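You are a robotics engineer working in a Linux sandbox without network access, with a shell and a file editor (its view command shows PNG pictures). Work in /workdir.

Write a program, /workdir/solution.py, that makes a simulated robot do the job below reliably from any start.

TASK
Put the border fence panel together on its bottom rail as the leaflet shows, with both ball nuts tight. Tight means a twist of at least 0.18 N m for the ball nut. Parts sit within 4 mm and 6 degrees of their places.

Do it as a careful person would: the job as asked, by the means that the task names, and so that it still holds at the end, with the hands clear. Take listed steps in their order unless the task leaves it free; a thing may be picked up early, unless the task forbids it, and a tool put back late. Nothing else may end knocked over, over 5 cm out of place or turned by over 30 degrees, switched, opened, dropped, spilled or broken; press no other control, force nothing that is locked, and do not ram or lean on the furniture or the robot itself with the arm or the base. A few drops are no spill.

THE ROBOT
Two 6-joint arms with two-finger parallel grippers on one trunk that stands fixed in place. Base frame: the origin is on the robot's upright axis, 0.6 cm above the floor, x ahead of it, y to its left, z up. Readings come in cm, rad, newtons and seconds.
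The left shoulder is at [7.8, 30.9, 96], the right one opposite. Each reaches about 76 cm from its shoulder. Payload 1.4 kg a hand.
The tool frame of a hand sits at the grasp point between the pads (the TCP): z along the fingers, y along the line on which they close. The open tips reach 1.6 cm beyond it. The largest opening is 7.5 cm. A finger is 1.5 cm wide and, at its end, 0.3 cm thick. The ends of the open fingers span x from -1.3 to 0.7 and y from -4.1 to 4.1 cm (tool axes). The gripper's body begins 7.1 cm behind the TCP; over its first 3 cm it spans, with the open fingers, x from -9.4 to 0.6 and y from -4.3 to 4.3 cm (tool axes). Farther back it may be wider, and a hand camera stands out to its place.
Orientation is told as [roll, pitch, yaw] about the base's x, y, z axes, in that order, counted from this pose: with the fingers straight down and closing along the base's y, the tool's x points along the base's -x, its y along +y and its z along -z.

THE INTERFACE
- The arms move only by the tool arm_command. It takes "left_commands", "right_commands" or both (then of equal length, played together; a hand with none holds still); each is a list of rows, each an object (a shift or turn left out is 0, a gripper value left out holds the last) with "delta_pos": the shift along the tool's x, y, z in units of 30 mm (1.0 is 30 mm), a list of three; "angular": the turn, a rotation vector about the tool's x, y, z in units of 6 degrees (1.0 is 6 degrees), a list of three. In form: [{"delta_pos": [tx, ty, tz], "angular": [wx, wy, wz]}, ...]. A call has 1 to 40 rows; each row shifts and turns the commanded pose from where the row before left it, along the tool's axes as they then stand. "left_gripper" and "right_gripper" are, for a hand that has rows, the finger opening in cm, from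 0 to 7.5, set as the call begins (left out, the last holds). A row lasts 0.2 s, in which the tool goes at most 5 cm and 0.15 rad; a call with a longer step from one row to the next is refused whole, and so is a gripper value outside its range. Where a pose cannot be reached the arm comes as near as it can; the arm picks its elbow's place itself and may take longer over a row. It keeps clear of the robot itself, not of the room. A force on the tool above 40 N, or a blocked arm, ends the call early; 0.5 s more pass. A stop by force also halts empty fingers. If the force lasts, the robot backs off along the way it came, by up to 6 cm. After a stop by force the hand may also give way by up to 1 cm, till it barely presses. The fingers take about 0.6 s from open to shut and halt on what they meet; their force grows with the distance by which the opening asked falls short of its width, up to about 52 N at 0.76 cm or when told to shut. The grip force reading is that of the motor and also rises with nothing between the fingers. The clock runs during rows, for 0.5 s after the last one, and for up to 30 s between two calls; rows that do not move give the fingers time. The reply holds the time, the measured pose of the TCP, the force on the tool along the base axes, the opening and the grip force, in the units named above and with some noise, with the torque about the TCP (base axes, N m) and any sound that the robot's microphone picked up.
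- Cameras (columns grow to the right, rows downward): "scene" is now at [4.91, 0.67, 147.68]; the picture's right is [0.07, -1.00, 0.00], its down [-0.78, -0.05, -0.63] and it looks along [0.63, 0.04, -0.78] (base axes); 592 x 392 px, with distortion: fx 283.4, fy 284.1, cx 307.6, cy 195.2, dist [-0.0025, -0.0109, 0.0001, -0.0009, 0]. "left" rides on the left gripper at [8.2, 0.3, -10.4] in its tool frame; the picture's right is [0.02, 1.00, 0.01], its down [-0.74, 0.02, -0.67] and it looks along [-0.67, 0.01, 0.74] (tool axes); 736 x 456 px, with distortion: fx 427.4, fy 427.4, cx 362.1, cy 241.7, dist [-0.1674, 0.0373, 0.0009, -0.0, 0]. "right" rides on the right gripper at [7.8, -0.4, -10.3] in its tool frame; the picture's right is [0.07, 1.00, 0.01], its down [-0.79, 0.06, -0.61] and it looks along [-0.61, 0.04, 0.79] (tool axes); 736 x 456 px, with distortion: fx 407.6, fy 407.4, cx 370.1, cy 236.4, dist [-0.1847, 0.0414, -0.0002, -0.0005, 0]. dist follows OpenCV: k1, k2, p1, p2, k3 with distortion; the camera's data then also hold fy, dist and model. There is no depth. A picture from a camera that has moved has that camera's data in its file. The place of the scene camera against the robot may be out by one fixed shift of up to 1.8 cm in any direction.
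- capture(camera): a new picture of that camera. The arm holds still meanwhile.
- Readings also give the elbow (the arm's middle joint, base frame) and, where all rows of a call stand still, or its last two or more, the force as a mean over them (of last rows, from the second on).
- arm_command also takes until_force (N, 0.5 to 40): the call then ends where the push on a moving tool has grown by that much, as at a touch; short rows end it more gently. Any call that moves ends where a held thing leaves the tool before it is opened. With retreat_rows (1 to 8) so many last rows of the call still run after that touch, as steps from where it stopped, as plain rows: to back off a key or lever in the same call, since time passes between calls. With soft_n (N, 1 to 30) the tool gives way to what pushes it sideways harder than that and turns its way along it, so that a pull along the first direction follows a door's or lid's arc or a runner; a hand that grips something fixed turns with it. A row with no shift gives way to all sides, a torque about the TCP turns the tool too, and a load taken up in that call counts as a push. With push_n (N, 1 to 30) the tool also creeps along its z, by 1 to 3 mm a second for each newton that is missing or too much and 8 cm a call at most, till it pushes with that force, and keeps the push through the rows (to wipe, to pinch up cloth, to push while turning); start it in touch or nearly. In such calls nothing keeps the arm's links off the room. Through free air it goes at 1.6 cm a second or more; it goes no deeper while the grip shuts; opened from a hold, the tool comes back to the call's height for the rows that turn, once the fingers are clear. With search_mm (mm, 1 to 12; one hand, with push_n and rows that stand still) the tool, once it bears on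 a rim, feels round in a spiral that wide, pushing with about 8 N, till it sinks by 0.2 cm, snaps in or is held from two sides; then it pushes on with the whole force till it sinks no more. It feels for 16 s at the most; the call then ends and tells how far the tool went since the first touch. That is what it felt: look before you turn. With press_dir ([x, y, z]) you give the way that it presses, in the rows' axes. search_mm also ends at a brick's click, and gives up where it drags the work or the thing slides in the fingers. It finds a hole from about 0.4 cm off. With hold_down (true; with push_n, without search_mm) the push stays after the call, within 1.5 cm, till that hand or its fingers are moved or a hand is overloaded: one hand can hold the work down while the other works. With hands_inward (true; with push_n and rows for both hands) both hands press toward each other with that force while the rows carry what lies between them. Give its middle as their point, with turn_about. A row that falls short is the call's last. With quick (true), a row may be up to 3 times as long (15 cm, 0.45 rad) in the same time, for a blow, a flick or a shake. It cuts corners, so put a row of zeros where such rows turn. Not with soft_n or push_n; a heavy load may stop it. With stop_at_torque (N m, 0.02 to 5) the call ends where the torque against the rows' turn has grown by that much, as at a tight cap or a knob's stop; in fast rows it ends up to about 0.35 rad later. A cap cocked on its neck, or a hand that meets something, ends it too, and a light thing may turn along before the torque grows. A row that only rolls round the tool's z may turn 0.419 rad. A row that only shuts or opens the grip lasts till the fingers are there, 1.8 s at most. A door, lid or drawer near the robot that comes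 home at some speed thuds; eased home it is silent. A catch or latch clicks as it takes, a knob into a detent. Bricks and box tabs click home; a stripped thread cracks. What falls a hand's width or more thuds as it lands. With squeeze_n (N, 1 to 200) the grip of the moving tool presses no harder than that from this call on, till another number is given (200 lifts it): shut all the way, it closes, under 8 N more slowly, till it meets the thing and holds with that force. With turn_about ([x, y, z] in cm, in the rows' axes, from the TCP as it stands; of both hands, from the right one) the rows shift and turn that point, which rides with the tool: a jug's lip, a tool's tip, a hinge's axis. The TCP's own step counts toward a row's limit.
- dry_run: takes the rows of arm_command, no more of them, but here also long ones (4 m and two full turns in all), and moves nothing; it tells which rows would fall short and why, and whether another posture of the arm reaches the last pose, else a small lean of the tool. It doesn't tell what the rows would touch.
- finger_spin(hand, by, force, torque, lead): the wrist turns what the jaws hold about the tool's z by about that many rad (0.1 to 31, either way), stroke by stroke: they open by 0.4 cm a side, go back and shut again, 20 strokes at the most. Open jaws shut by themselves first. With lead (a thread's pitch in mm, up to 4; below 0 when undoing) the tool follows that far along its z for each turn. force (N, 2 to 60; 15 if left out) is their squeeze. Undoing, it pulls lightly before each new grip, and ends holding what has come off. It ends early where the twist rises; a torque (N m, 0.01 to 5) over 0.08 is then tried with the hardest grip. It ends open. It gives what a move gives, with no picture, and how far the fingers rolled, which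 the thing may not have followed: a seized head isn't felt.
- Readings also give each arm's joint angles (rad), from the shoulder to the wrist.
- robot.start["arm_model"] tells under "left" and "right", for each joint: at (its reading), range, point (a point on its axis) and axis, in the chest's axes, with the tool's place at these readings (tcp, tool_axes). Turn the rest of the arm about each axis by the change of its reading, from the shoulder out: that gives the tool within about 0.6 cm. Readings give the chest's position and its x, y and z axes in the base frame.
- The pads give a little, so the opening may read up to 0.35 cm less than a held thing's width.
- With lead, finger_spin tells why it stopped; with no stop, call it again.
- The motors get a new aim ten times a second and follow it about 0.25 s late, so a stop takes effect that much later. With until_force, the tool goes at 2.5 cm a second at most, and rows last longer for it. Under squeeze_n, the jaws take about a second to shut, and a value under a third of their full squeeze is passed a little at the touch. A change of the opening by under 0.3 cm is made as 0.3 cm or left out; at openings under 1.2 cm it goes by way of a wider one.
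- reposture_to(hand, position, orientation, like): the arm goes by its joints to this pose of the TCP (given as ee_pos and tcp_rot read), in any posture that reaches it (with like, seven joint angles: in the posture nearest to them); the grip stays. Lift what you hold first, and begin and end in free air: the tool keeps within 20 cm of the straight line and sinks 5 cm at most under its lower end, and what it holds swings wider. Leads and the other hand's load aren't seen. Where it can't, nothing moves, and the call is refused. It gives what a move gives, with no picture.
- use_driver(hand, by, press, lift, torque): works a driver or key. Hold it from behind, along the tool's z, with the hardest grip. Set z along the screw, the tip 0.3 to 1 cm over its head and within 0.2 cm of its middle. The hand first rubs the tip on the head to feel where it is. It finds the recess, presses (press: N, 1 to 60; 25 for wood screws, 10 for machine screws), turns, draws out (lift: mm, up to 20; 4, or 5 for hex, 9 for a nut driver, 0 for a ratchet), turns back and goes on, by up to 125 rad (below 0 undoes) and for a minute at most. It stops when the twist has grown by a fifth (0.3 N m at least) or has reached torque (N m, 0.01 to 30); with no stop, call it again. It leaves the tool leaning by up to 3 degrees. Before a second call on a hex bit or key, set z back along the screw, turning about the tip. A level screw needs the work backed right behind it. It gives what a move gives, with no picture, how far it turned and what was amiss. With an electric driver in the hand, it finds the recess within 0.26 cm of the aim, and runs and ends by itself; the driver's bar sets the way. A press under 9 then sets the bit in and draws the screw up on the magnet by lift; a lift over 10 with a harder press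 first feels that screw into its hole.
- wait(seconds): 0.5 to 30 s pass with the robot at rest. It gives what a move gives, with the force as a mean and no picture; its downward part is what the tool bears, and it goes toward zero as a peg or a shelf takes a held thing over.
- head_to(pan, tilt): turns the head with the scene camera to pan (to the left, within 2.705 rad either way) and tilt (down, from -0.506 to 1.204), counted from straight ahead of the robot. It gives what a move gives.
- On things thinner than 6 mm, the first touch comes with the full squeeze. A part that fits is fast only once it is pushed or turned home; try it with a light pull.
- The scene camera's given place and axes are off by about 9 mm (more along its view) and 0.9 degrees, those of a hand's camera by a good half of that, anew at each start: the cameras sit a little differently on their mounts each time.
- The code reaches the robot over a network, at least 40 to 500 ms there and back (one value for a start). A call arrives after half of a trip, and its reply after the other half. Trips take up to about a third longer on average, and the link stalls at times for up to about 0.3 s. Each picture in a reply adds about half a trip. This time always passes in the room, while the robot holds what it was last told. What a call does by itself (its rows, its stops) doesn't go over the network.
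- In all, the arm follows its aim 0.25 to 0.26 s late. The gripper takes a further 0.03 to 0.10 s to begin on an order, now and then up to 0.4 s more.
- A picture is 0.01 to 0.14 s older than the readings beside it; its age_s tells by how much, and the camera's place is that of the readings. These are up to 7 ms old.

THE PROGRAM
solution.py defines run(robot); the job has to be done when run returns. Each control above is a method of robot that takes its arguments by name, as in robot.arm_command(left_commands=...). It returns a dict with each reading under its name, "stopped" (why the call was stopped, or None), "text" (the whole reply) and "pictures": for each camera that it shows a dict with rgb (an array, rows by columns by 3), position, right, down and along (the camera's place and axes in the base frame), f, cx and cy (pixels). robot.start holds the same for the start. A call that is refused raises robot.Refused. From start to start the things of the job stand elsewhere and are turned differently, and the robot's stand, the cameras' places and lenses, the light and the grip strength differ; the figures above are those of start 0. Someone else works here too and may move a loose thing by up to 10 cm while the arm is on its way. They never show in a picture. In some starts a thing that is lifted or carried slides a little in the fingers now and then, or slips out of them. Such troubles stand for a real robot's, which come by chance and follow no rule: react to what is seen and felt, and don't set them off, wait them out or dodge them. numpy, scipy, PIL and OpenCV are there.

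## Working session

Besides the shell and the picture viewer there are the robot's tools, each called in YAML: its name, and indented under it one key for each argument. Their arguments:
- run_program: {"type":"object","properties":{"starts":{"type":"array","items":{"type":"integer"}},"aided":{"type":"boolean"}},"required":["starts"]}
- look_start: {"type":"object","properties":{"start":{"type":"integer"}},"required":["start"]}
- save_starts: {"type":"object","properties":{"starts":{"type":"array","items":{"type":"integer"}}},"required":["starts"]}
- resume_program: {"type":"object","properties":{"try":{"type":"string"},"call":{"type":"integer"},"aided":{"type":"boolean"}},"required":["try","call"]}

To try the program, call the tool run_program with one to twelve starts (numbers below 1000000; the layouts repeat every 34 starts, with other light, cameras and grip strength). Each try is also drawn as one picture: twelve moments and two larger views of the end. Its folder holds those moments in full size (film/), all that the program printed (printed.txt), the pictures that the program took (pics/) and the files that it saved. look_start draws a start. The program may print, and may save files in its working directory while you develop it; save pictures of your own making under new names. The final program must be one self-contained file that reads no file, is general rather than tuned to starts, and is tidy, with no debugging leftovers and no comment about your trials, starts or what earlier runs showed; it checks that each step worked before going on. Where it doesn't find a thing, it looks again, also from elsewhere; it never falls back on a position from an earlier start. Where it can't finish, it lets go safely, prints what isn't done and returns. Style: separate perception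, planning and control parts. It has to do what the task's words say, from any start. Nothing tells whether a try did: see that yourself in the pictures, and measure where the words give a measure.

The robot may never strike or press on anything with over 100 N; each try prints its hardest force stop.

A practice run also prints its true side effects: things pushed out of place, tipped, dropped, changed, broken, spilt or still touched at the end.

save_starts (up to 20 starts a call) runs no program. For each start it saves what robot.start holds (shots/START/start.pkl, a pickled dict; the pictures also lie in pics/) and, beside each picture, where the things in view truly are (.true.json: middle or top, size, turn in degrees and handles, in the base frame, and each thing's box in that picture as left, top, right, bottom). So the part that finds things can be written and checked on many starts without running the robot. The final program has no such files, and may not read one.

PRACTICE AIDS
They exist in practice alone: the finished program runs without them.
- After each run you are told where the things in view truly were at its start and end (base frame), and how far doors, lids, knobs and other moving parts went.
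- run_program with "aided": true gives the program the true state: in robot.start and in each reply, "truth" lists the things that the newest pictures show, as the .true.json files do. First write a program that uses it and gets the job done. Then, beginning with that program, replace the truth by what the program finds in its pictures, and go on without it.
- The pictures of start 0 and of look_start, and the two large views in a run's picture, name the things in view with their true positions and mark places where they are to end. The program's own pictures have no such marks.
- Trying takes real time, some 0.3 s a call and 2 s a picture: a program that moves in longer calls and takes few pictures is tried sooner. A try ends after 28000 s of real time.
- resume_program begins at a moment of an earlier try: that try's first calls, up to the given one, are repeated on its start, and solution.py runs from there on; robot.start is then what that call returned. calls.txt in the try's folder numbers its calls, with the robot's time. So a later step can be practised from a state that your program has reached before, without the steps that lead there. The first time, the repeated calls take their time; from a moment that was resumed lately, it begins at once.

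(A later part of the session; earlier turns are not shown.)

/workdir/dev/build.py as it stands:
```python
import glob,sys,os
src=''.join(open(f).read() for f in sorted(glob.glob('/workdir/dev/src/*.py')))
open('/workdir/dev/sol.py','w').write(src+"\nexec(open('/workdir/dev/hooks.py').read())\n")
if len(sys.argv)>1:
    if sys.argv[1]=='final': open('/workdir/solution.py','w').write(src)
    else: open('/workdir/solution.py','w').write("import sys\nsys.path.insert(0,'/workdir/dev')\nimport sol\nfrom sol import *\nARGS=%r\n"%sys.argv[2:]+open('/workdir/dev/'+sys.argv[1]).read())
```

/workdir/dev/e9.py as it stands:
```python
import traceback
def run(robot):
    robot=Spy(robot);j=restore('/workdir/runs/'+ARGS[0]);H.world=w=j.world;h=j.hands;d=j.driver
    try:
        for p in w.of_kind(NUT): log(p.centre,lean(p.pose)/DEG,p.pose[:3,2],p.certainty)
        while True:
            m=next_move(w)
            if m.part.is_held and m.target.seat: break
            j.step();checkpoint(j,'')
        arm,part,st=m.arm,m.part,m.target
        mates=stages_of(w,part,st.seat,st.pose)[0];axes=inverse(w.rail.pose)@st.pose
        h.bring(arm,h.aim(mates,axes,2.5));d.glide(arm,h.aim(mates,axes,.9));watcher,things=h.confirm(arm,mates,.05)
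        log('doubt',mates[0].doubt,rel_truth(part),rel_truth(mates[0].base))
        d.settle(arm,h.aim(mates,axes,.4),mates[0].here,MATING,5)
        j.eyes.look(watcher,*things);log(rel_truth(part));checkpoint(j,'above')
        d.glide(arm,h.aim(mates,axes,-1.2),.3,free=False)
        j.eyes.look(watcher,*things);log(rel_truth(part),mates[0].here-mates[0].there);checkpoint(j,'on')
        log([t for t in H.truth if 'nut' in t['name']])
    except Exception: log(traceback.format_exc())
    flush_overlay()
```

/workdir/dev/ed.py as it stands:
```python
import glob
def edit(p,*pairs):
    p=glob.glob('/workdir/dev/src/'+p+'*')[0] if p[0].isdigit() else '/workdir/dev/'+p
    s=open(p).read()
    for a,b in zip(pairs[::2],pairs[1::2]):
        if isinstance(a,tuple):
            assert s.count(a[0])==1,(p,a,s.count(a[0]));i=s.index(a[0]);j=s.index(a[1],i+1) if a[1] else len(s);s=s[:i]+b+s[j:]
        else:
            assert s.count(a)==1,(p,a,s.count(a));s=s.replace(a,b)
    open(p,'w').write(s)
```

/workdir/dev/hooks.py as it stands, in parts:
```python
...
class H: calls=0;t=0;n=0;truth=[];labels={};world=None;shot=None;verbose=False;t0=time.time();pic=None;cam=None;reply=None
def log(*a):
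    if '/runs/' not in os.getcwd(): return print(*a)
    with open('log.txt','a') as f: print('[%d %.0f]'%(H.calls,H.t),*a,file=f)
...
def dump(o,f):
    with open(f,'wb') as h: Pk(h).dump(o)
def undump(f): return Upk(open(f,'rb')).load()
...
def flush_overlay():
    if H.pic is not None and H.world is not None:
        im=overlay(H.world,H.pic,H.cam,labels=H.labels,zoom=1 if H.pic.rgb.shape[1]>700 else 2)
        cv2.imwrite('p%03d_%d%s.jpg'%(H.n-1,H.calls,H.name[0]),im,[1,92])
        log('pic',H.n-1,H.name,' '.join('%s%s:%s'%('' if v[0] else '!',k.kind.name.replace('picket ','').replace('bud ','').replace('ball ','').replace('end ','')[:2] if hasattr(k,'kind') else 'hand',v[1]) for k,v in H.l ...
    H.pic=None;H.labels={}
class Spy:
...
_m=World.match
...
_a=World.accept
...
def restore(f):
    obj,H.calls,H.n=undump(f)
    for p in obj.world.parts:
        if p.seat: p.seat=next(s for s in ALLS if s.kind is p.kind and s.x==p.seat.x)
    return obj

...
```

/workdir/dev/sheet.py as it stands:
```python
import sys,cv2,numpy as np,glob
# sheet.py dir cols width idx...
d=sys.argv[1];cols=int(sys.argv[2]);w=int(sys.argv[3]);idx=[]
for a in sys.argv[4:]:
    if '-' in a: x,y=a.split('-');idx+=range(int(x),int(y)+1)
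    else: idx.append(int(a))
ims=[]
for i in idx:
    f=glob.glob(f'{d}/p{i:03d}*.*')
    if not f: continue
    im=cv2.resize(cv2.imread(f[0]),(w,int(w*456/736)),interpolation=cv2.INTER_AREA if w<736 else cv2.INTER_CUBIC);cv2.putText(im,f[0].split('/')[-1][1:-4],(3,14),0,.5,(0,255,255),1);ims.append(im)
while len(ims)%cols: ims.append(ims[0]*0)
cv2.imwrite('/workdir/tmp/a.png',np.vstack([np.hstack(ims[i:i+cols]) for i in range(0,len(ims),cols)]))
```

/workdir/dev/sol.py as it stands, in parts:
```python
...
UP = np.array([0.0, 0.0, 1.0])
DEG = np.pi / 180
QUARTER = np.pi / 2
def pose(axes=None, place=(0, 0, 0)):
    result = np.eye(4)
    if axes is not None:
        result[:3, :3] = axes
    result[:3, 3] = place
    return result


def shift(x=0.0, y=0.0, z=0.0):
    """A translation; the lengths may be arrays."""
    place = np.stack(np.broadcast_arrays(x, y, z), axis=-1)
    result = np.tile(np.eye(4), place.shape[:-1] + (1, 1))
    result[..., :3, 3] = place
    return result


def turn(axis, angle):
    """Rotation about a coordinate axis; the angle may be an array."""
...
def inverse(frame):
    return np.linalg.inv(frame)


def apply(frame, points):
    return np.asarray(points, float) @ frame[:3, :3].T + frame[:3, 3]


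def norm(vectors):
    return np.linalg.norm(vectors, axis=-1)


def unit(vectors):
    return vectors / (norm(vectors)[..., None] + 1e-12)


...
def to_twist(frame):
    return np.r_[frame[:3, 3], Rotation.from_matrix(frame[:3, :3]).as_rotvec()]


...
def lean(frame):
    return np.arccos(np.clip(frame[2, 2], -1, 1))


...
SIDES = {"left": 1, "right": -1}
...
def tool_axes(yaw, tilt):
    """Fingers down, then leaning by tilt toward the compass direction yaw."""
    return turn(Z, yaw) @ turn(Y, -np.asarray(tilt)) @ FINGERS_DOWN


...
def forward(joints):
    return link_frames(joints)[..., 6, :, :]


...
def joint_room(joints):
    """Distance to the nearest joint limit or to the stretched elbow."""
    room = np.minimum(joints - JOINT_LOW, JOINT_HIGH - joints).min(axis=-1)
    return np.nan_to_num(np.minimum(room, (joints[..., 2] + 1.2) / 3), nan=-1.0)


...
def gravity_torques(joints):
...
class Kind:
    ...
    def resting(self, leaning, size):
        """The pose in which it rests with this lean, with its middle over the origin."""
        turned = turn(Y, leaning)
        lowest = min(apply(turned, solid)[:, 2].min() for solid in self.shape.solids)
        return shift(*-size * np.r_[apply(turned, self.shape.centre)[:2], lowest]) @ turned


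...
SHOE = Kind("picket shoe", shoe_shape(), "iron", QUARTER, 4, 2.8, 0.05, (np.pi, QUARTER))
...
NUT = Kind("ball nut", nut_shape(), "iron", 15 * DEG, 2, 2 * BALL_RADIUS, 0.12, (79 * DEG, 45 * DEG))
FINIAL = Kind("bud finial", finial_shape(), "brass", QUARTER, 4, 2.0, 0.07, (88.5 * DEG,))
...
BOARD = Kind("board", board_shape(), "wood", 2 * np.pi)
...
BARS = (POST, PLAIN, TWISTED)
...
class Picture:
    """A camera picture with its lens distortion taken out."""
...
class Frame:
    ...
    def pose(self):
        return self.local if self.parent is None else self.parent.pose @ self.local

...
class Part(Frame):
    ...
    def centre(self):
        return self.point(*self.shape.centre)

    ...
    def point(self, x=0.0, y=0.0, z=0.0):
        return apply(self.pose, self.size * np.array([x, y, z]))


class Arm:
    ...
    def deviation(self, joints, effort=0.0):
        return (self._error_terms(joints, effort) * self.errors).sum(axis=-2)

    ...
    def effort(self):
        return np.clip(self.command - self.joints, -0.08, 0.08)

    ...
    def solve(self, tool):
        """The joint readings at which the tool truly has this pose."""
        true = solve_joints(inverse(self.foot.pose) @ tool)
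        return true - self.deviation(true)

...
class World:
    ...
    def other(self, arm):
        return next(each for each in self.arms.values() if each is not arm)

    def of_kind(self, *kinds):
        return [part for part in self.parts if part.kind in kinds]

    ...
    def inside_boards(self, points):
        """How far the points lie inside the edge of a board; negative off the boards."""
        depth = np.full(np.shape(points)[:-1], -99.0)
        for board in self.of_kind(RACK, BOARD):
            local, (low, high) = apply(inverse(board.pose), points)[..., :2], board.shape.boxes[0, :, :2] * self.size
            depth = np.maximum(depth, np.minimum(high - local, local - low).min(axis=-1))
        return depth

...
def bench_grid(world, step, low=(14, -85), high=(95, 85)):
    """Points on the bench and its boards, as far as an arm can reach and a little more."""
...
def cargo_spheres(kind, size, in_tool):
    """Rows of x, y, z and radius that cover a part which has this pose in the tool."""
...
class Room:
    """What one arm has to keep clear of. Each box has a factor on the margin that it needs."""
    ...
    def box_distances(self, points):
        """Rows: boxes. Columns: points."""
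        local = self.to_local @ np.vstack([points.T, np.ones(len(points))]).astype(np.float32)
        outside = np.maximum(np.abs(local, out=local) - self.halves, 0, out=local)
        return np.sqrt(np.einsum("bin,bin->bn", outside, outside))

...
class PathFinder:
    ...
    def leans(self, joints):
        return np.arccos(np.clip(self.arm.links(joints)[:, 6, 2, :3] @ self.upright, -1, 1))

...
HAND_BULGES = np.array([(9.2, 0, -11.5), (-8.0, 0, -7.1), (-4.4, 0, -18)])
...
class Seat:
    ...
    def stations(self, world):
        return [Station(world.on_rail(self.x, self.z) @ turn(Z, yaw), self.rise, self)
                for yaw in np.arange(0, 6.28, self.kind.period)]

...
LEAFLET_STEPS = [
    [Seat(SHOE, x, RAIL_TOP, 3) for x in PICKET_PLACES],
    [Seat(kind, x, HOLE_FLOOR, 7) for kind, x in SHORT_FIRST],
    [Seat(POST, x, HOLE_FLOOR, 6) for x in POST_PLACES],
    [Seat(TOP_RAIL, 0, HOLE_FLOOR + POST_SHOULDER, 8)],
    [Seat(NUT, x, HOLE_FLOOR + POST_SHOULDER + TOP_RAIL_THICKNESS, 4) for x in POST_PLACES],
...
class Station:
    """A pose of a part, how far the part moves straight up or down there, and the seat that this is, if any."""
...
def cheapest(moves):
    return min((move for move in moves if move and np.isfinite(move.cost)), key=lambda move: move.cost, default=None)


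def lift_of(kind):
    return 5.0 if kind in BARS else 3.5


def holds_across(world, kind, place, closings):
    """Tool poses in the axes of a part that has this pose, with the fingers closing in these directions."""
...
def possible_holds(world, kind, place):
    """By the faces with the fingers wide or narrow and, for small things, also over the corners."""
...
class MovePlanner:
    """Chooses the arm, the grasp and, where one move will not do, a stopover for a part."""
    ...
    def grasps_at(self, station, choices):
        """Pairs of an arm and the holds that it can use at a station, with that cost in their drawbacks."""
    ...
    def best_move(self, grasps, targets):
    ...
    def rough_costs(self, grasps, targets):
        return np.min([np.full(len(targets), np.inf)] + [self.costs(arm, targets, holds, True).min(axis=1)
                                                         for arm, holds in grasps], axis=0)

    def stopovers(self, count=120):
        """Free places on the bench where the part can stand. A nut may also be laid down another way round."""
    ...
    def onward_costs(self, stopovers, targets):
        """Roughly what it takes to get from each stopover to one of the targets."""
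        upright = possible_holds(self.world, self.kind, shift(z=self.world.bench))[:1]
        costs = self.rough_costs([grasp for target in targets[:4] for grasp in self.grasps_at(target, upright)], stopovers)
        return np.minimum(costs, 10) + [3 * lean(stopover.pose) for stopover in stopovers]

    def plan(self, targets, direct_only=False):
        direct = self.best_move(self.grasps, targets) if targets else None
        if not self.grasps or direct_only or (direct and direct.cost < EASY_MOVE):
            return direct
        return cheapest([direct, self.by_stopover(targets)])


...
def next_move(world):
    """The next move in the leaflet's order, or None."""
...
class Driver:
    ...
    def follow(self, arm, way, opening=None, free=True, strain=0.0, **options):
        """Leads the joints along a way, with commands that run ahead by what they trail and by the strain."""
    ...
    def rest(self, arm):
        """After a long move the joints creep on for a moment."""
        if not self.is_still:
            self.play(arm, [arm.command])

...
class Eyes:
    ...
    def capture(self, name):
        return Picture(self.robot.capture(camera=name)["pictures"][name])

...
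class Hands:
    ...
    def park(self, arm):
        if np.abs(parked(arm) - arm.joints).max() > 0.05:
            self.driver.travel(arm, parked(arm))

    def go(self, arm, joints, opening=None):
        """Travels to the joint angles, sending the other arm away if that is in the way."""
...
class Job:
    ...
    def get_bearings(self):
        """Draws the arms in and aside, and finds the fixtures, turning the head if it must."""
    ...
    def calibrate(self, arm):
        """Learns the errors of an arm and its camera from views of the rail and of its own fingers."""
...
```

```bash
cd /workdir/dev; cat > /tmp/q.py <<'E'
import sys;sys.path.insert(0,'/workdir/dev')
from sol import *
import time
j=restore('/workdir/runs/026_start12/ck_469.pkl');w=j.world
arm=w.arms['right'];p=arm.load
mp=MovePlanner(w,p);so=mp.stopovers();r=mp.rough_costs(mp.grasps,so)
tg=LEAFLET_STEPS[4][0].stations(w);o=mp.onward_costs(so,tg)
print(w.of_kind(BOARD)[0].centre,w.bench)
for i in np.argsort(r+o)[:14]:
    T=so[i].pose@inverse(p.local);print(so[i].pose[:3,3],so[i].pose[:3,2],r[i],o[i],apply(T,HAND_BULGES)[:,2],mp.best_move(mp.grasps,[so[i]]) is not None,T[:3,2])
E
OMP_NUM_THREADS=1 python3 /tmp/q.py
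```

```text
[ 41.22 -44.73  74.69] 74.26621382785626
[ 35.49 -11.55  75.38] [-0.68  0.71  0.19] 0.012412958535155609 4.509110666271082 [82.87 85.84 94.29] False [-0.33  0.26 -0.91]
[ 37.58 -17.08  75.38] [-0.26  0.95  0.19] 0.015127531128806876 4.930921580018529 [82.87 85.84 94.29] False [-0.17  0.38 -0.91]
[ 32.17 -11.13  75.38] [0.84 0.51 0.19] 4.737184621121165e-12 14.136430327226561 [82.87 85.84 94.29] False [ 0.32  0.27 -0.91]
[ 55.91 -12.51  75.38] [0.95 0.23 0.19] 2.37997310780558e-10 14.136430327226561 [82.87 85.84 94.29] False [ 0.39  0.15 -0.91]
[ 49.88 -20.38  75.38] [0.97 0.17 0.19] 1.2095713311295176e-07 14.136430327226561 [82.87 85.84 94.29] False [ 0.4   0.13 -0.91]
[ 53.1  -13.02  75.38] [0.87 0.46 0.19] 4.7862220848107546e-05 14.136430327226561 [82.87 85.84 94.29] False [ 0.34  0.25 -0.91]
[ 58.98 -20.73  75.38] [0.92 0.33 0.19] 7.821476930995493e-05 14.136430327226561 [82.87 85.84 94.29] False [ 0.37  0.19 -0.91]
[ 53.97 -25.73  75.38] [0.92 0.33 0.19] 0.00022334288096563284 14.136430327226561 [82.87 85.84 94.29] False [ 0.37  0.19 -0.91]
[ 24.55 -62.92  75.38] [-0.25 -0.95  0.19] 0.002383927923956266 14.136430327226561 [82.87 85.84 94.29] False [-0.05 -0.41 -0.91]
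[29.85 -8.87 75.38] [ 0.98 -0.06  0.19] 0.0036380749003155624 14.136430327226561 [82.87 85.84 94.29] False [ 0.42  0.03 -0.91]
[31.03 -8.13 75.38] [ 0.9  -0.4   0.19] 0.01189447215297327 14.136430327226561 [82.87 85.84 94.29] False [ 0.4  -0.12 -0.91]
[30.02 -8.16 75.38] [ 0.9  -0.38  0.19] 0.011997198089248595 14.136430327226561 [82.87 85.84 94.29] False [ 0.4  -0.11 -0.91]
[38.72 -2.3  75.38] [-0.78  0.59  0.19] 0.012152625177535343 14.136430327226561 [82.87 85.84 94.29] False [-0.36  0.2  -0.91]
[37.22 -8.79 75.38] [ 0.81 -0.55  0.19] 0.013175906002862819 14.136430327226561 [82.87 85.84 94.29] False [ 0.37 -0.18 -0.91]
```

```bash
cd /workdir/dev; python3 - <<'E'
from ed import edit
edit('52',"self.grasps = self.grasps_at(Station(part.pose, lift_of(part.kind)), possible_holds(world, part.kind, part.pose))",
"self.grasps = self.grasps_at([Station(part.pose, lift_of(part.kind))], possible_holds(world, part.kind, part.pose))",
("    def grasps_at(self","            usable = "),'''    def grasps_at(self, stations, choices):
        """Pairs of an arm and the holds that it can use at one of the stations, with that cost in their drawbacks."""
        grasps, random = [], np.random.default_rng()
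        for arm, holds in itertools.product(self.rooms, choices if stations else []):
            costs = self.costs(arm, stations, holds).min(axis=0) + random.uniform(0, self.part.setbacks, len(holds.poses))
''',
("    def stopovers(self","    def plan(self"),'''    def stopovers(self, leaning, count=150):
        """Flat, free places where the part can rest with this lean, and how cramped each is."""
        world, kind, random = self.world, self.kind, np.random.default_rng()
        spots = bench_grid(world, 1.0)
        spots = random.choice(spots[np.hypot(spots[:, 0] - 6, np.abs(spots[:, 1]) - 30) < 58], 4000)
        places = shift(*spots.T) @ turn(Z, random.uniform(-np.pi, np.pi, len(spots))) @ kind.resting(leaning, world.size)
        spheres = cargo_spheres(kind, world.size, np.eye(4))
        points = (places[:, None] @ shift(*spheres[:, :3].T))[..., :3, 3]
        points[..., 2] = world.bench + 1
        room = Room(world, None, [self.part], partner=False)
        to_things = room.box_distances(points.reshape(-1, 3))[~room.is_flat].min(axis=0).reshape(len(places), -1)
        to_edges = world.inside_boards(points) * np.sign(world.inside_boards(spots))[:, None] + 0.8
        gaps = (np.min([to_things, to_edges, world.inside_bench(points), world.off_chocks(points)], 0) - spheres[:, 3]).min(1)
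        if kind in BARS:
            gaps = np.minimum(gaps, np.abs(apply(inverse(world.rail.pose), spots)[:, 0]) - 22)
        chosen = np.flatnonzero(gaps > np.clip(gaps.max() - 1, 0.5, 2.5))[:count]
        headroom = room.box_distances(spots[chosen] + 12 * UP).min(axis=0)
        return [Station(place, 3.0) for place in places[chosen]], 0.5 * np.maximum(11 - headroom, 0)

    def by_stopover(self, targets):
        """The first of two moves that bring the part to one of the targets, with the cost of both.
        A small thing that lies may be laid down again, another way round."""
        may_lie = self.kind in (NUT, FINIAL, SHOE) and lean(self.part.pose) > 0.5
        moves = []
        for leaning in (0, *self.kind.leans[:may_lie]):
            stopovers, cramped = self.stopovers(leaning)
            if not stopovers:
                continue
            onward = self.grasps_at(targets, possible_holds(self.world, self.kind, stopovers[0].pose)[:1])
            dead_end = (15 + 5 * leaning) * bool(targets)
            rough = cramped + self.rough_costs(self.grasps, stopovers) + np.minimum(self.rough_costs(onward, stopovers), dead_end)
            for rank, index in enumerate(np.argsort(rough)[:min(np.isfinite(rough).sum(), 40)]):
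                move = self.best_move(self.grasps, [stopovers[index]])
                if move:
                    second = self.best_move(onward, [stopovers[index]])
                    move.cost += 1 + 0.3 * cramped[index] + (min(second.cost, dead_end) if second else dead_end)
                    moves.append(move)
                if moves and cheapest(moves).cost < 1 + 0.3 * rank:
                    break
        return cheapest(moves)

''',
"around if kind is NUT else around[::6] @ place[:3, :3].T)","level if kind is NUT else around[::6] @ place[:3, :3].T)",
"""    poses, drawbacks = holds_across(world, kind, place, level if""","""    level = apply(turn(Z, np.arctan2(place[1, 2], place[0, 2])), around)
    poses, drawbacks = holds_across(world, kind, place, level if""")
edit('50',"""self.to_local, self.halves, self.cares = to_local[:, :3], (highs - lows)[..., None] / 2, cares[:, None]
""","""self.to_local, self.halves, self.cares = to_local[:, :3], (highs - lows)[..., None] / 2, cares[:, None]
        self.is_flat = (highs - lows)[:, :2].min(axis=1) > 12
""")
edit('30',"""    def inside_bench(self, points):""",'''    def off_chocks(self, points):
        """How far the points lie from that half of the board on which the top rail's chocks stand."""
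        board = self.of_kind(BOARD)[0]
        along, back, _ = np.moveaxis((points - board.centre) @ board.pose[:3, :3], -1, 0)
        side = np.sign((self.rail.centre - board.centre) @ board.pose[:3, 0])
        return np.maximum(np.abs(along * side - 7) - 3, np.abs(back) - 10)

    def inside_bench(self, points):''')
edit('10','QUARTER, 4, 2.8, 0.05, (np.pi, QUARTER))','QUARTER, 4, 2.8, 0.05, (QUARTER, np.pi))')
E
python3 build.py; cat > /tmp/q.py <<'E'
import sys;sys.path.insert(0,'/workdir/dev')
from sol import *
import time
for f in('026_start12/ck_469','024_start12/ck_451'):
 j=restore('/workdir/runs/%s.pkl'%f);w=j.world
 for i in range(3):
  t=time.time();m=next_move(w);print(m and (m.part.centre,m.cost,m.target.pose[:3,3],m.target.pose[:3,2]),time.time()-t)
E
OMP_NUM_THREADS=1 python3 /tmp/q.py
```

```text
Traceback (most recent call last):
  File "/tmp/q.py", line 7, in <module>
    t=time.time();m=next_move(w);print(m and (m.part.centre,m.cost,m.target.pose[:3,3],m.target.pose[:3,2]),time.time()-t)
                    ~~~~~~~~~^^^
  File "/workdir/dev/sol.py", line 1925, in next_move
    move = plan_for(world, [seat for seat in step if seat in open_seats(world) and is_ready(world, seat)], parts)
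  File "/workdir/dev/sol.py", line 1914, in plan_for
    move = cheapest(planner.plan(seat.stations(world), direct_only) for planner in planners if planner.kind is seat.kind)
  File "/workdir/dev/sol.py", line 1719, in cheapest
    return min((move for move in moves if move and np.isfinite(move.cost)), key=lambda move: move.cost, default=None)
  File "/workdir/dev/sol.py", line 1719, in <genexpr>
    return min((move for move in moves if move and np.isfinite(move.cost)), key=lambda move: move.cost, default=None)
                                 ^^^^^
  File "/workdir/dev/sol.py", line 1914, in <genexpr>
    move = cheapest(planner.plan(seat.stations(world), direct_only) for planner in planners if planner.kind is seat.kind)
                    ~~~~~~~~~~~~^^^^^^^^^^^^^^^^^^^^^^^^^^^^^^^^^^^
  File "/workdir/dev/sol.py", line 1890, in plan
    return cheapest([direct, self.by_stopover(targets)])
                             ~~~~~~~~~~~~~~~~^^^^^^^^^
  File "/workdir/dev/sol.py", line 1869, in by_stopover
    for leaning in (0, *self.kind.leans[:may_lie]):
                        ~~~~~~~~~~~~~~~^^^^^^^^^^
TypeError: slice indices must be integers or None or have an __index__ method
```

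```bash
cd /workdir/dev; python3 - <<'E'
from ed import edit
edit('52',"for leaning in (0, *self.kind.leans[:may_lie]):","for leaning in (0, self.kind.leans[0]) if may_lie else (0,):")
E
python3 build.py; OMP_NUM_THREADS=1 python3 /tmp/q.py 2>&1 | tail -n 7
```

```text
(array([ 58.06, -55.57,  79.63]), np.float64(1.7114147923232035), array([ 47.7 , -50.72,  76.31]), array([0.59, 0.78, 0.19])) 2.6465728282928467
(array([ 58.06, -55.57,  79.63]), np.float64(1.1590098538173415), array([36.86, 13.21, 76.31]), array([ 0.98, -0.1 ,  0.19])) 2.5796611309051514
(array([ 58.06, -55.57,  79.63]), np.float64(1.7868723983319252), array([ 46.28, -50.29,  76.31]), array([0.79, 0.59, 0.19])) 2.624582052230835
(array([ 55.71, -56.55,  75.77]), np.float64(1.0321474645633002), array([36.97, 12.11, 76.32]), array([0.47, 0.86, 0.19])) 2.830418825149536
(array([ 55.71, -56.55,  75.77]), np.float64(1.045519943534625), array([ 23.54, -63.42,  75.39]), array([ 0.67, -0.72,  0.19])) 2.8066763877868652
(array([ 55.71, -56.55,  75.77]), np.float64(1.0321474380496358), array([29.72, -1.73, 75.39]), array([0.58, 0.79, 0.19])) 2.7123615741729736
```

```bash
cd /workdir/dev; python3 build.py e9.py 026_start12/ck_469.pkl; cat > L <<'E'
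#!/bin/bash
# L run [grep -v pattern] [width]
for d in /workdir/runs/$1*; do echo $d; grep -v "${2:-CHECK}" $d/log.txt | cut -c1-${3:-200}; done
E
chmod +x L
```

```text
(no output)
```

resume_program:
  try: "026_start12"
  call: 469
  aided: true

```text
start 12: the program ran to its end; ended at 903 s after 43 calls; force stops 0; side effects: fence ball1 is still touched; picture: runs/028_start12/film.png
truly, at the start (base frame, cm): bottom rail middle [46.8, -10.6, 76.2], turned -99.0 degrees; picket shoe middle [37.3, -1.4, 75.2], turned 117.0 degrees; plain picket middle [60.6, 29.4, 85.3], turned 84.0 degrees; bud finial middle [31.5, -15.1, 77.4], turned 165.0 degrees; picket shoe middle [51.2, 49.5, 75.2], turned -159.0 degrees; twisted picket middle [60.0, 23.4, 86.3], turned 79.0 degrees; bud finial middle [35.2, -50.3, 78.4], turned -179.0 degrees; picket shoe middle [43.5, 14.8, 76.1], turned 156.0 degrees; twisted picket middle [59.4, 17.5, 86.3], turned -94.0 degrees; bud finial middle [40.1, -41.0, 78.4], turned 86.0 degrees; picket shoe middle [30.2, -6.0, 75.2], turned -124.0 degrees; plain picket middle [58.8, 11.6, 85.3], turned -2.0 degrees; bud finial middle [47.2, -29.5, 75.4], turned 109.0 degrees; end post middle [50.4, 25.5, 84.5], turned -97.0 degrees; end post middle [49.6, 17.3, 84.5], turned -3.0 degrees; punched top rail middle [45.5, -35.3, 77.0], turned 155.0 degrees
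truly, at the end (base frame, cm): bottom rail middle [46.8, -10.6, 76.2], turned -99.0 degrees; picket shoe middle [46.4, -13.4, 78.9], turned 171.0 degrees; plain picket middle [45.5, -19.1, 85.6], turned 81.0 degrees; bud finial middle [31.5, -15.1, 77.4], turned 165.0 degrees; picket shoe middle [48.2, -2.0, 78.9], turned 171.0 degrees; twisted picket middle [47.3, -7.7, 86.6], turned 81.0 degrees; picket shoe middle [45.5, -19.1, 78.9], turned 172.0 degrees; twisted picket middle [46.4, -13.4, 86.6], turned -99.0 degrees; bud finial middle [40.1, -41.0, 78.4], turned 86.0 degrees; picket shoe middle [47.3, -7.8, 78.9], turned -99.0 degrees; plain picket middle [48.2, -2.0, 85.6], turned -9.0 degrees; bud finial middle [47.2, -29.5, 75.4], turned 109.0 degrees; end post middle [49.1, 3.7, 84.8], turned -99.0 degrees; end post middle [44.6, -24.8, 84.8], turned -9.0 degrees; punched top rail middle [46.9, -10.5, 92.4], turned -99.0 degrees; ball nut middle [29.2, -55.7, 75.8], turned 91.0 degrees
```

```bash
/workdir/dev/L 028 xxx 360
```

```text
/workdir/runs/028_start12
[469 0] [ 28.17 -56.73  75.73] 79.68082215527825 [0.98 0.02 0.18] 2
[469 0] [ 58.06 -55.57  79.63] 82.48026611100173 [0.98 0.13 0.13] 2
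[469 0] MOVE ball nut right [ 58.06 -55.57  79.63] cost 1.7 hold [-0.35  0.04  2.19] tilt 103 [ 44.14 -54.08  76.31]
[472 844] pic 102 right bo:1.00/1 nu:0.81/1 !fi:0.67/3 po:0.80/0 fi:0.69/3 fi:0.81/6
[473 846]    settle 0 0.56 [-0.14  0.04 -0.08] -> [-0.14  0.04 -0.08] F [ 0.3 -0.2  0.1]
[478 852] PUT ball nut None no truth
[478 852] pic 103 right bo:0.99/2 nu:0.84/11 fi:0.78/1 po:0.89/2 fi:0.91/5 fi:0.84/3
[478 852] CHECKPOINT  real 21s
[479 852] MOVE ball nut right [ 46.07 -52.81  76.78] cost 0.1 hold [-0.38 -0.    2.87] tilt 73 -14.0
[479 852] pic 104 scene !bo:0.94/3 !ba:0.75/4 !bo:1.00/1 !fi:0.89/0 !fi:0.50/0 !fi:0.90/1 !fi:0.90/0 !nu:0.93/2
[482 857] pic 105 right !bo:0.57/15 nu:1.00/4 !fi:0.22/1 !po:0.09/0 !fi:0.19/1 !fi:0.14/1
[485 860] pic 106 right !bo:0.27/1 nu:1.00/15 !fi:0.17/2 fi:0.90/0
[486 863]    settle 1 0.67 [0.38 0.12 0.01] -> [-0.09 -0.08  0.13] F [-10.    3.7   0.4]
[490 868]    settle 3 0.65 [-0.13  0.16 -0.1 ] -> [-0.03  0.06  0.02] F [-2.1  0.9  1. ]
[495 873] pic 107 right !bo:0.58/13 nu:0.98/2 !fi:0.23/7 fi:0.86/0
[495 873] CHECKPOINT  real 40s
[499 884] pic 108 right po:0.77/6 nu:0.84/2 pu:0.88/11 !tw:0.04/0 pl:0.94/3
[502 890] pic 109 left po:0.93/2 nu:0.94/1 pu:0.83/33 tw:0.88/16 pl:0.77/4
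[505 895] doubt 0.04367099343521812 no truth true [-14.09   0.03  10.21] yaw 0 tilt 0 | believed [-14.08  -0.02  10.2 ] yaw -0.3 lean 0.1
[505 895] pic 110 left bo:0.83/1 po:0.74/10 nu:0.88/1 pu:0.74/4 !tw:0.63/1
[508 899]    settle 3 0.73 [-0.06 -0.04 -0.51] -> [-0.    0.02  0.06] F [ 1.3  0.9 -1.2]
[509 899] no truth
[509 899] pic 111 left bo:0.82/0 po:0.94/2 nu:0.89/2 pu:0.75/2 tw:0.79/1
[509 899] CHECKPOINT above real 70s
[512 902] no truth [ 0.08  0.27 -0.24]
[512 902] pic 112 left bo:0.85/1 po:0.98/7 nu:0.90/3 pu:0.77/0 tw:0.82/1
[512 902] CHECKPOINT on real 77s
[512 902] []
```

```bash
cd /workdir/dev; python3 sheet.py /workdir/runs/028_start12 2 760 103 105 110 112
```

```text
(no output)
```

View /workdir/tmp/a.png

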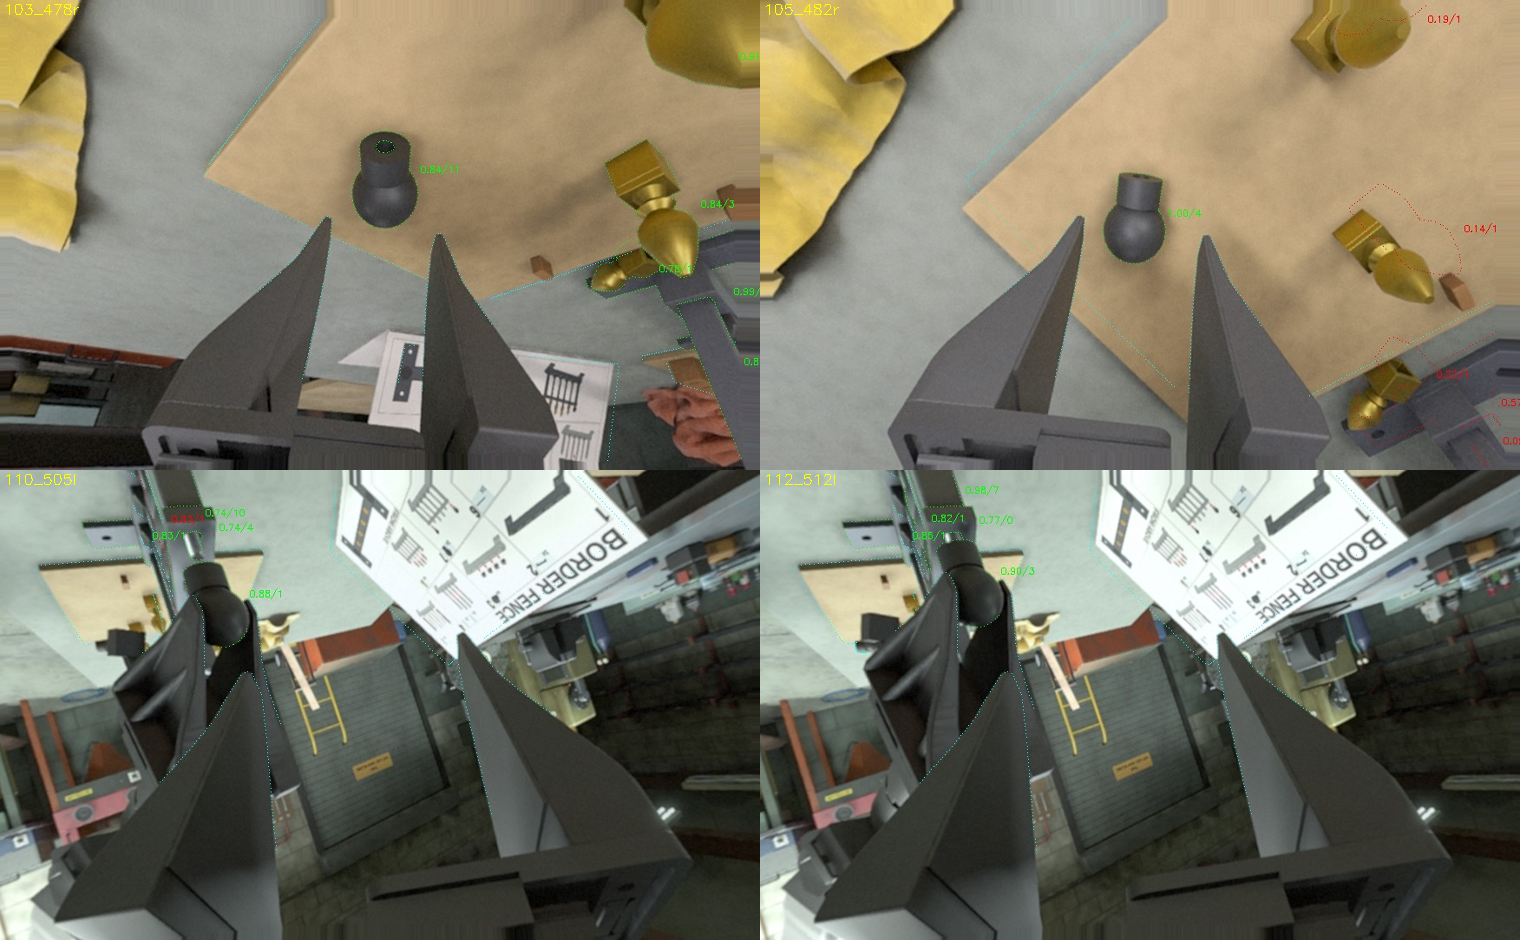

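```bash
cd /workdir/dev; cat > /tmp/q.py <<'E'
import sys;sys.path.insert(0,'/workdir/dev')
from sol import *
for i in (102,103,105,106,107,108):
    r=undump('/workdir/runs/028_start12/raw/%03d.pkl'%i);w=r['world'];a=w.arms[r['cam']];pic=Picture(dict(r['meta'],rgb=cv2.imdecode(r['png'],1)))
    told=to_twist(inverse(a.nominal_foot@forward(a.joints))@pic.told_pose)
    print(i,a.joints,(a.command-a.joints)*1e3,a.deviation(a.joints)*1e3,'age',r['meta'].get('age_s'),told,gravity_torques(a.joints))
    print('   ',[(p.centre.round(1).tolist(),p.certainty) for p in w.of_kind(FINIAL)],w.rail.centre)
    print('   ',[t['centre'] for t in r['truth'] if 'fini' in t['name']])
E
OMP_NUM_THREADS=1 python3 /tmp/q.py 2>&1 | tail -n 20;  python3 sheet.py /workdir/runs/028_start12 2 600 106 107
```

```text
102 [-0.58  0.75 -0.09  0.64  0.39 -0.99] [ -3.18 -26.59   2.9   -8.79  11.96  -1.42] [ -8.46  -2.85   2.82 129.77  20.14   1.39] age 0.04 [  8.79  -0.76 -10.61  -0.48  -0.42   1.36] [ 0.   11.    5.2   0.48 -0.18  0.  ]
    [([30.6, -15.9, 77.3], 2), ([46.2, -30.4, 75.3], 2), ([34.2, -51.3, 78.3], 2), ([39.1, -42.0, 78.3], 2)] [ 46.04 -11.61  76.11]
    [[31.5, -15.1, 77.4], [35.2, -50.3, 78.4], [40.1, -41.0, 78.4], [47.2, -29.5, 75.4]]
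103 [-0.61  0.71 -0.07  0.67  0.39 -1.02] [ -3.8  -13.9   -8.57   2.78   9.3   -1.72] [ -8.38  -3.53   3.21 129.78  19.55   2.3 ] age 0.014 [  8.82  -0.75 -10.56  -0.48  -0.42   1.36] [ 0.   10.76  5.24  0.47 -0.18  0.  ]
    [([30.6, -15.9, 77.3], 2), ([46.2, -30.5, 75.4], 2), ([34.2, -51.3, 78.3], 2), ([39.1, -42.0, 78.3], 2)] [ 45.98 -11.59  76.11]
    [[31.5, -15.1, 77.4], [35.2, -50.3, 78.4], [40.1, -41.0, 78.4], [47.2, -29.5, 75.4]]
105 [-0.36  0.99 -0.55  1.1  -0.13 -0.92] [ 2.12 15.64 -8.99  7.04 -4.64  5.96] [ -7.9   -1.06   2.7  127.13  24.02   1.66] age 0.013 [  8.79  -0.72 -10.58  -0.48  -0.42   1.36] [ 0.   12.25  5.15  0.11  0.14  0.01]
    [([30.6, -15.9, 77.3], 2), ([46.2, -30.4, 75.3], 2), ([34.2, -51.3, 78.3], 2), ([39.1, -42.0, 78.3], 2)] [ 45.95 -11.57  76.11]
    [[31.5, -15.1, 77.4], [35.2, -50.3, 78.4], [40.1, -41.0, 78.4], [47.2, -29.5, 75.4]]
106 [-0.34  1.05 -0.68  1.16 -0.14 -0.91] [  3.59  19.78 -19.01  12.16  -4.     4.85] [ -7.95  -0.78   2.69 127.17  24.     1.66] age 0.04 [  8.8   -0.74 -10.6   -0.48  -0.42   1.36] [ 0.   12.59  5.18  0.11  0.14  0.01]
    [([30.6, -15.9, 77.3], 2), ([46.2, -30.4, 75.4], 2), ([34.2, -51.3, 78.3], 2), ([39.1, -42.0, 78.3], 2)] [ 45.95 -11.57  76.11]
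    [[31.5, -15.1, 77.4], [35.2, -50.3, 78.4], [40.1, -41.0, 78.4], [47.2, -29.5, 75.4]]
107 [-0.34  1.06 -0.65  1.11 -0.14 -0.91] [ -2.79 -29.41 -12.54  16.11  -4.4    6.97] [ -8.88  -0.13   2.78 127.18  23.92   1.63] age 0.03 [  8.79  -0.74 -10.58  -0.48  -0.42   1.36] [ 0.   12.63  5.19  0.13  0.14  0.01]
    [([30.6, -15.9, 77.3], 2), ([46.3, -30.5, 75.4], 2), ([34.2, -51.3, 78.3], 2), ([40.8, -41.6, 78.3], 1)] [ 45.96 -11.58  76.12]
    [[31.5, -15.1, 77.4], [35.2, -50.3, 78.4], [40.1, -41.0, 78.4], [47.2, -29.5, 75.4]]
108 [ 0.6   0.27  0.43 -0.51  0.35 -0.11] [ -2.33   1.14  -0.3  -42.56  -0.79  10.24] [ -7.87  -6.24   2.45 138.62  21.63   1.44] age 0.026 [  8.84  -0.75 -10.59  -0.48  -0.42   1.36] [ 0.    8.54  6.23  1.59 -0.04  0.  ]
    [([30.6, -15.9, 77.3], 2), ([46.3, -30.5, 75.4], 2), ([34.2, -51.3, 78.3], 2), ([40.8, -41.6, 78.3], 1)] [ 45.97 -11.58  76.12]
    [[31.5, -15.1, 77.4], [35.2, -50.3, 78.4], [40.1, -41.0, 78.4], [47.2, -29.5, 75.4]]
```

View /workdir/tmp/a.png

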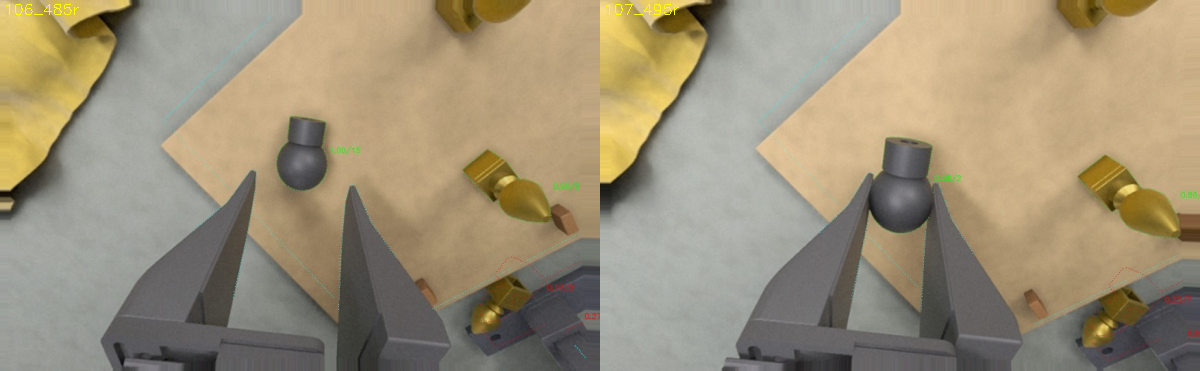

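```bash
cd /workdir/dev; cat > e10.py <<'E'
import traceback,copy
def probe(j,arm):
    w=j.world;j.driver.is_still=False;j.driver.rest(arm);pic=j.eyes.capture(arm.name)
    dump(w,'w.pkl');w2=undump('w.pkl');a=w2.arms[arm.name];sl=np.arange(a.slot.stop-3,a.slot.stop)
    best=None
    for guess in (0,-.06,-.12):
        w2=undump('w.pkl');a=w2.arms[arm.name];w2.covariance[sl,sl]+=np.square([.03,.02,.02]);a.errors[4,3]+=guess
        f=_m(w2,pic,a.camera,w2.rail)
        if f and (not best or f.support>best[0]): _a(w2,f);best=f.support,a.deviation(a.joints,a.effort)
    if best: log('PROBE',arm.name,'%.2f'%best[0],'q',arm.joints[1:],'tau',gravity_torques(arm.joints)[3:],'dev',(best[1][3:]*1e3).round(),'model',(arm.deviation(arm.joints,arm.effort)[3:]*1e3).round(),'eff',(arm.effort[3:]*1e3).round())
from sol import _m,_a
def run(robot):
    robot=Spy(robot);j=Job(robot);H.world=w=j.world;h=j.hands;d=j.driver
    j.get_bearings()
    for arm in w.arms.values():
      try:
        h.park(w.other(arm));j.calibrate(arm)
        c=w.rail.point(-5*SIDES[arm.name]);f=arm.foot.pose[:3,3];u=unit((c-f)*(1,1,0));yaw=np.arctan2(u[1],u[0]);r=min(norm((c-f)[:2])-12,34)
        P=f+u*r;P[2]=w.bench+10
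        for i,(t,s) in enumerate([(t,0) for t in (35,25,20,15,10,5,0,-5,-10,-15,-22,-10,0,10,20)]+[(25,s) for s in (-20,-8,-3,0,3,8,20)]):
            T=shift(*P)@tool_axes(yaw,t*DEG)@turn(X,s*DEG)
            if joint_room(arm.solve(T))<.02: continue
            if i==0: h.go(arm,arm.solve(T))
            else: d.follow(arm,np.linspace(arm.joints,arm.solve(T),5)[1:])
            probe(j,arm)
      except Exception: log(traceback.format_exc())
    flush_overlay()
E
python3 build.py e10.py
```

```text
(no output)
```

run_program:
  starts: [12,10]
  aided: true

```text
start 12: the program ran to its end; ended at 195 s after 159 calls; force stops 0; side effects: none; picture: runs/029_start12/film.png
truly, at the start (base frame, cm): bottom rail middle [46.8, -10.6, 76.2], turned -99.0 degrees; picket shoe middle [37.3, -1.4, 75.2], turned 117.0 degrees; plain picket middle [60.6, 29.4, 85.3], turned 84.0 degrees; bud finial middle [31.5, -15.1, 77.4], turned 165.0 degrees; picket shoe middle [51.2, 49.5, 75.2], turned -159.0 degrees; twisted picket middle [60.0, 23.4, 86.3], turned 79.0 degrees; bud finial middle [35.2, -50.3, 78.4], turned -179.0 degrees; picket shoe middle [43.5, 14.8, 76.1], turned 156.0 degrees; twisted picket middle [59.4, 17.5, 86.3], turned -94.0 degrees; bud finial middle [40.1, -41.0, 78.4], turned 86.0 degrees; picket shoe middle [30.2, -6.0, 75.2], turned -124.0 degrees; plain picket middle [58.8, 11.6, 85.3], turned -2.0 degrees; bud finial middle [47.2, -29.5, 75.4], turned 109.0 degrees; end post middle [50.4, 25.5, 84.5], turned -97.0 degrees; end post middle [49.6, 17.3, 84.5], turned -3.0 degrees; punched top rail middle [45.5, -35.3, 77.0], turned 155.0 degrees
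truly, at the end (base frame, cm): bottom rail middle [46.8, -10.6, 76.2], turned -99.0 degrees; picket shoe middle [37.3, -1.4, 75.2], turned 117.0 degrees; plain picket middle [60.6, 29.4, 85.3], turned 84.0 degrees; bud finial middle [31.5, -15.1, 77.4], turned 165.0 degrees; picket shoe middle [51.2, 49.5, 75.2], turned -159.0 degrees; twisted picket middle [60.0, 23.4, 86.3], turned 79.0 degrees; bud finial middle [35.2, -50.3, 78.4], turned -179.0 degrees; picket shoe middle [43.5, 14.8, 76.1], turned 156.0 degrees; twisted picket middle [59.4, 17.5, 86.3], turned -94.0 degrees; bud finial middle [40.1, -41.0, 78.4], turned 86.0 degrees; picket shoe middle [30.2, -6.0, 75.2], turned -124.0 degrees; plain picket middle [58.8, 11.6, 85.3], turned -2.0 degrees; bud finial middle [47.2, -29.5, 75.4], turned 109.0 degrees; end post middle [50.4, 25.5, 84.5], turned -97.0 degrees; end post middle [49.6, 17.3, 84.5], turned -3.0 degrees; punched top rail middle [45.5, -35.3, 77.0], turned 155.0 degrees

start 10: the program ran to its end; ended at 170 s after 159 calls; force stops 0; side effects: none; picture: runs/029_start10/film.png
truly, at the start (base frame, cm): bottom rail middle [47.9, 2.4, 76.2], turned -89.0 degrees; picket shoe middle [37.4, 56.6, 75.3], turned 130.0 degrees; plain picket middle [47.4, 45.6, 85.2], turned 100.0 degrees; bud finial middle [38.1, -7.0, 77.4], turned 83.0 degrees; picket shoe middle [46.5, 22.3, 75.9], turned 93.0 degrees; twisted picket middle [48.4, 39.8, 86.2], turned 100.0 degrees; bud finial middle [69.6, -30.1, 77.4], turned -10.0 degrees; picket shoe middle [62.9, 27.6, 75.3], turned -65.0 degrees; twisted picket middle [49.4, 34.0, 86.2], turned 9.0 degrees; bud finial middle [45.5, -29.7, 78.3], turned -56.0 degrees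; picket shoe middle [27.4, 9.9, 75.3], turned -82.0 degrees; plain picket middle [50.5, 28.2, 85.2], turned -164.0 degrees; bud finial middle [59.6, -40.3, 78.3], turned 110.0 degrees; end post middle [38.7, 39.2, 84.4], turned 100.0 degrees; end post middle [40.1, 31.2, 84.4], turned 100.0 degrees; punched top rail middle [47.4, -21.0, 76.5], turned 19.0 degrees
truly, at the end (base frame, cm): bottom rail middle [47.9, 2.4, 76.2], turned -89.0 degrees; picket shoe middle [37.4, 56.6, 75.3], turned 130.0 degrees; plain picket middle [47.4, 45.6, 85.2], turned 100.0 degrees; bud finial middle [38.1, -7.0, 77.4], turned 83.0 degrees; picket shoe middle [46.5, 22.3, 75.9], turned 93.0 degrees; twisted picket middle [48.4, 39.8, 86.2], turned 100.0 degrees; bud finial middle [69.6, -30.1, 77.4], turned -10.0 degrees; picket shoe middle [62.9, 27.6, 75.3], turned -65.0 degrees; twisted picket middle [49.4, 34.0, 86.2], turned 9.0 degrees; bud finial middle [45.5, -29.7, 78.3], turned -56.0 degrees; picket shoe middle [27.4, 9.9, 75.3], turned -82.0 degrees; plain picket middle [50.5, 28.2, 85.2], turned -164.0 degrees; bud finial middle [59.6, -40.3, 78.3], turned 110.0 degrees; end post middle [38.7, 39.2, 84.4], turned 100.0 degrees; end post middle [40.1, 31.2, 84.4], turned 100.0 degrees; punched top rail middle [47.4, -21.0, 76.5], turned 19.0 degrees
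```

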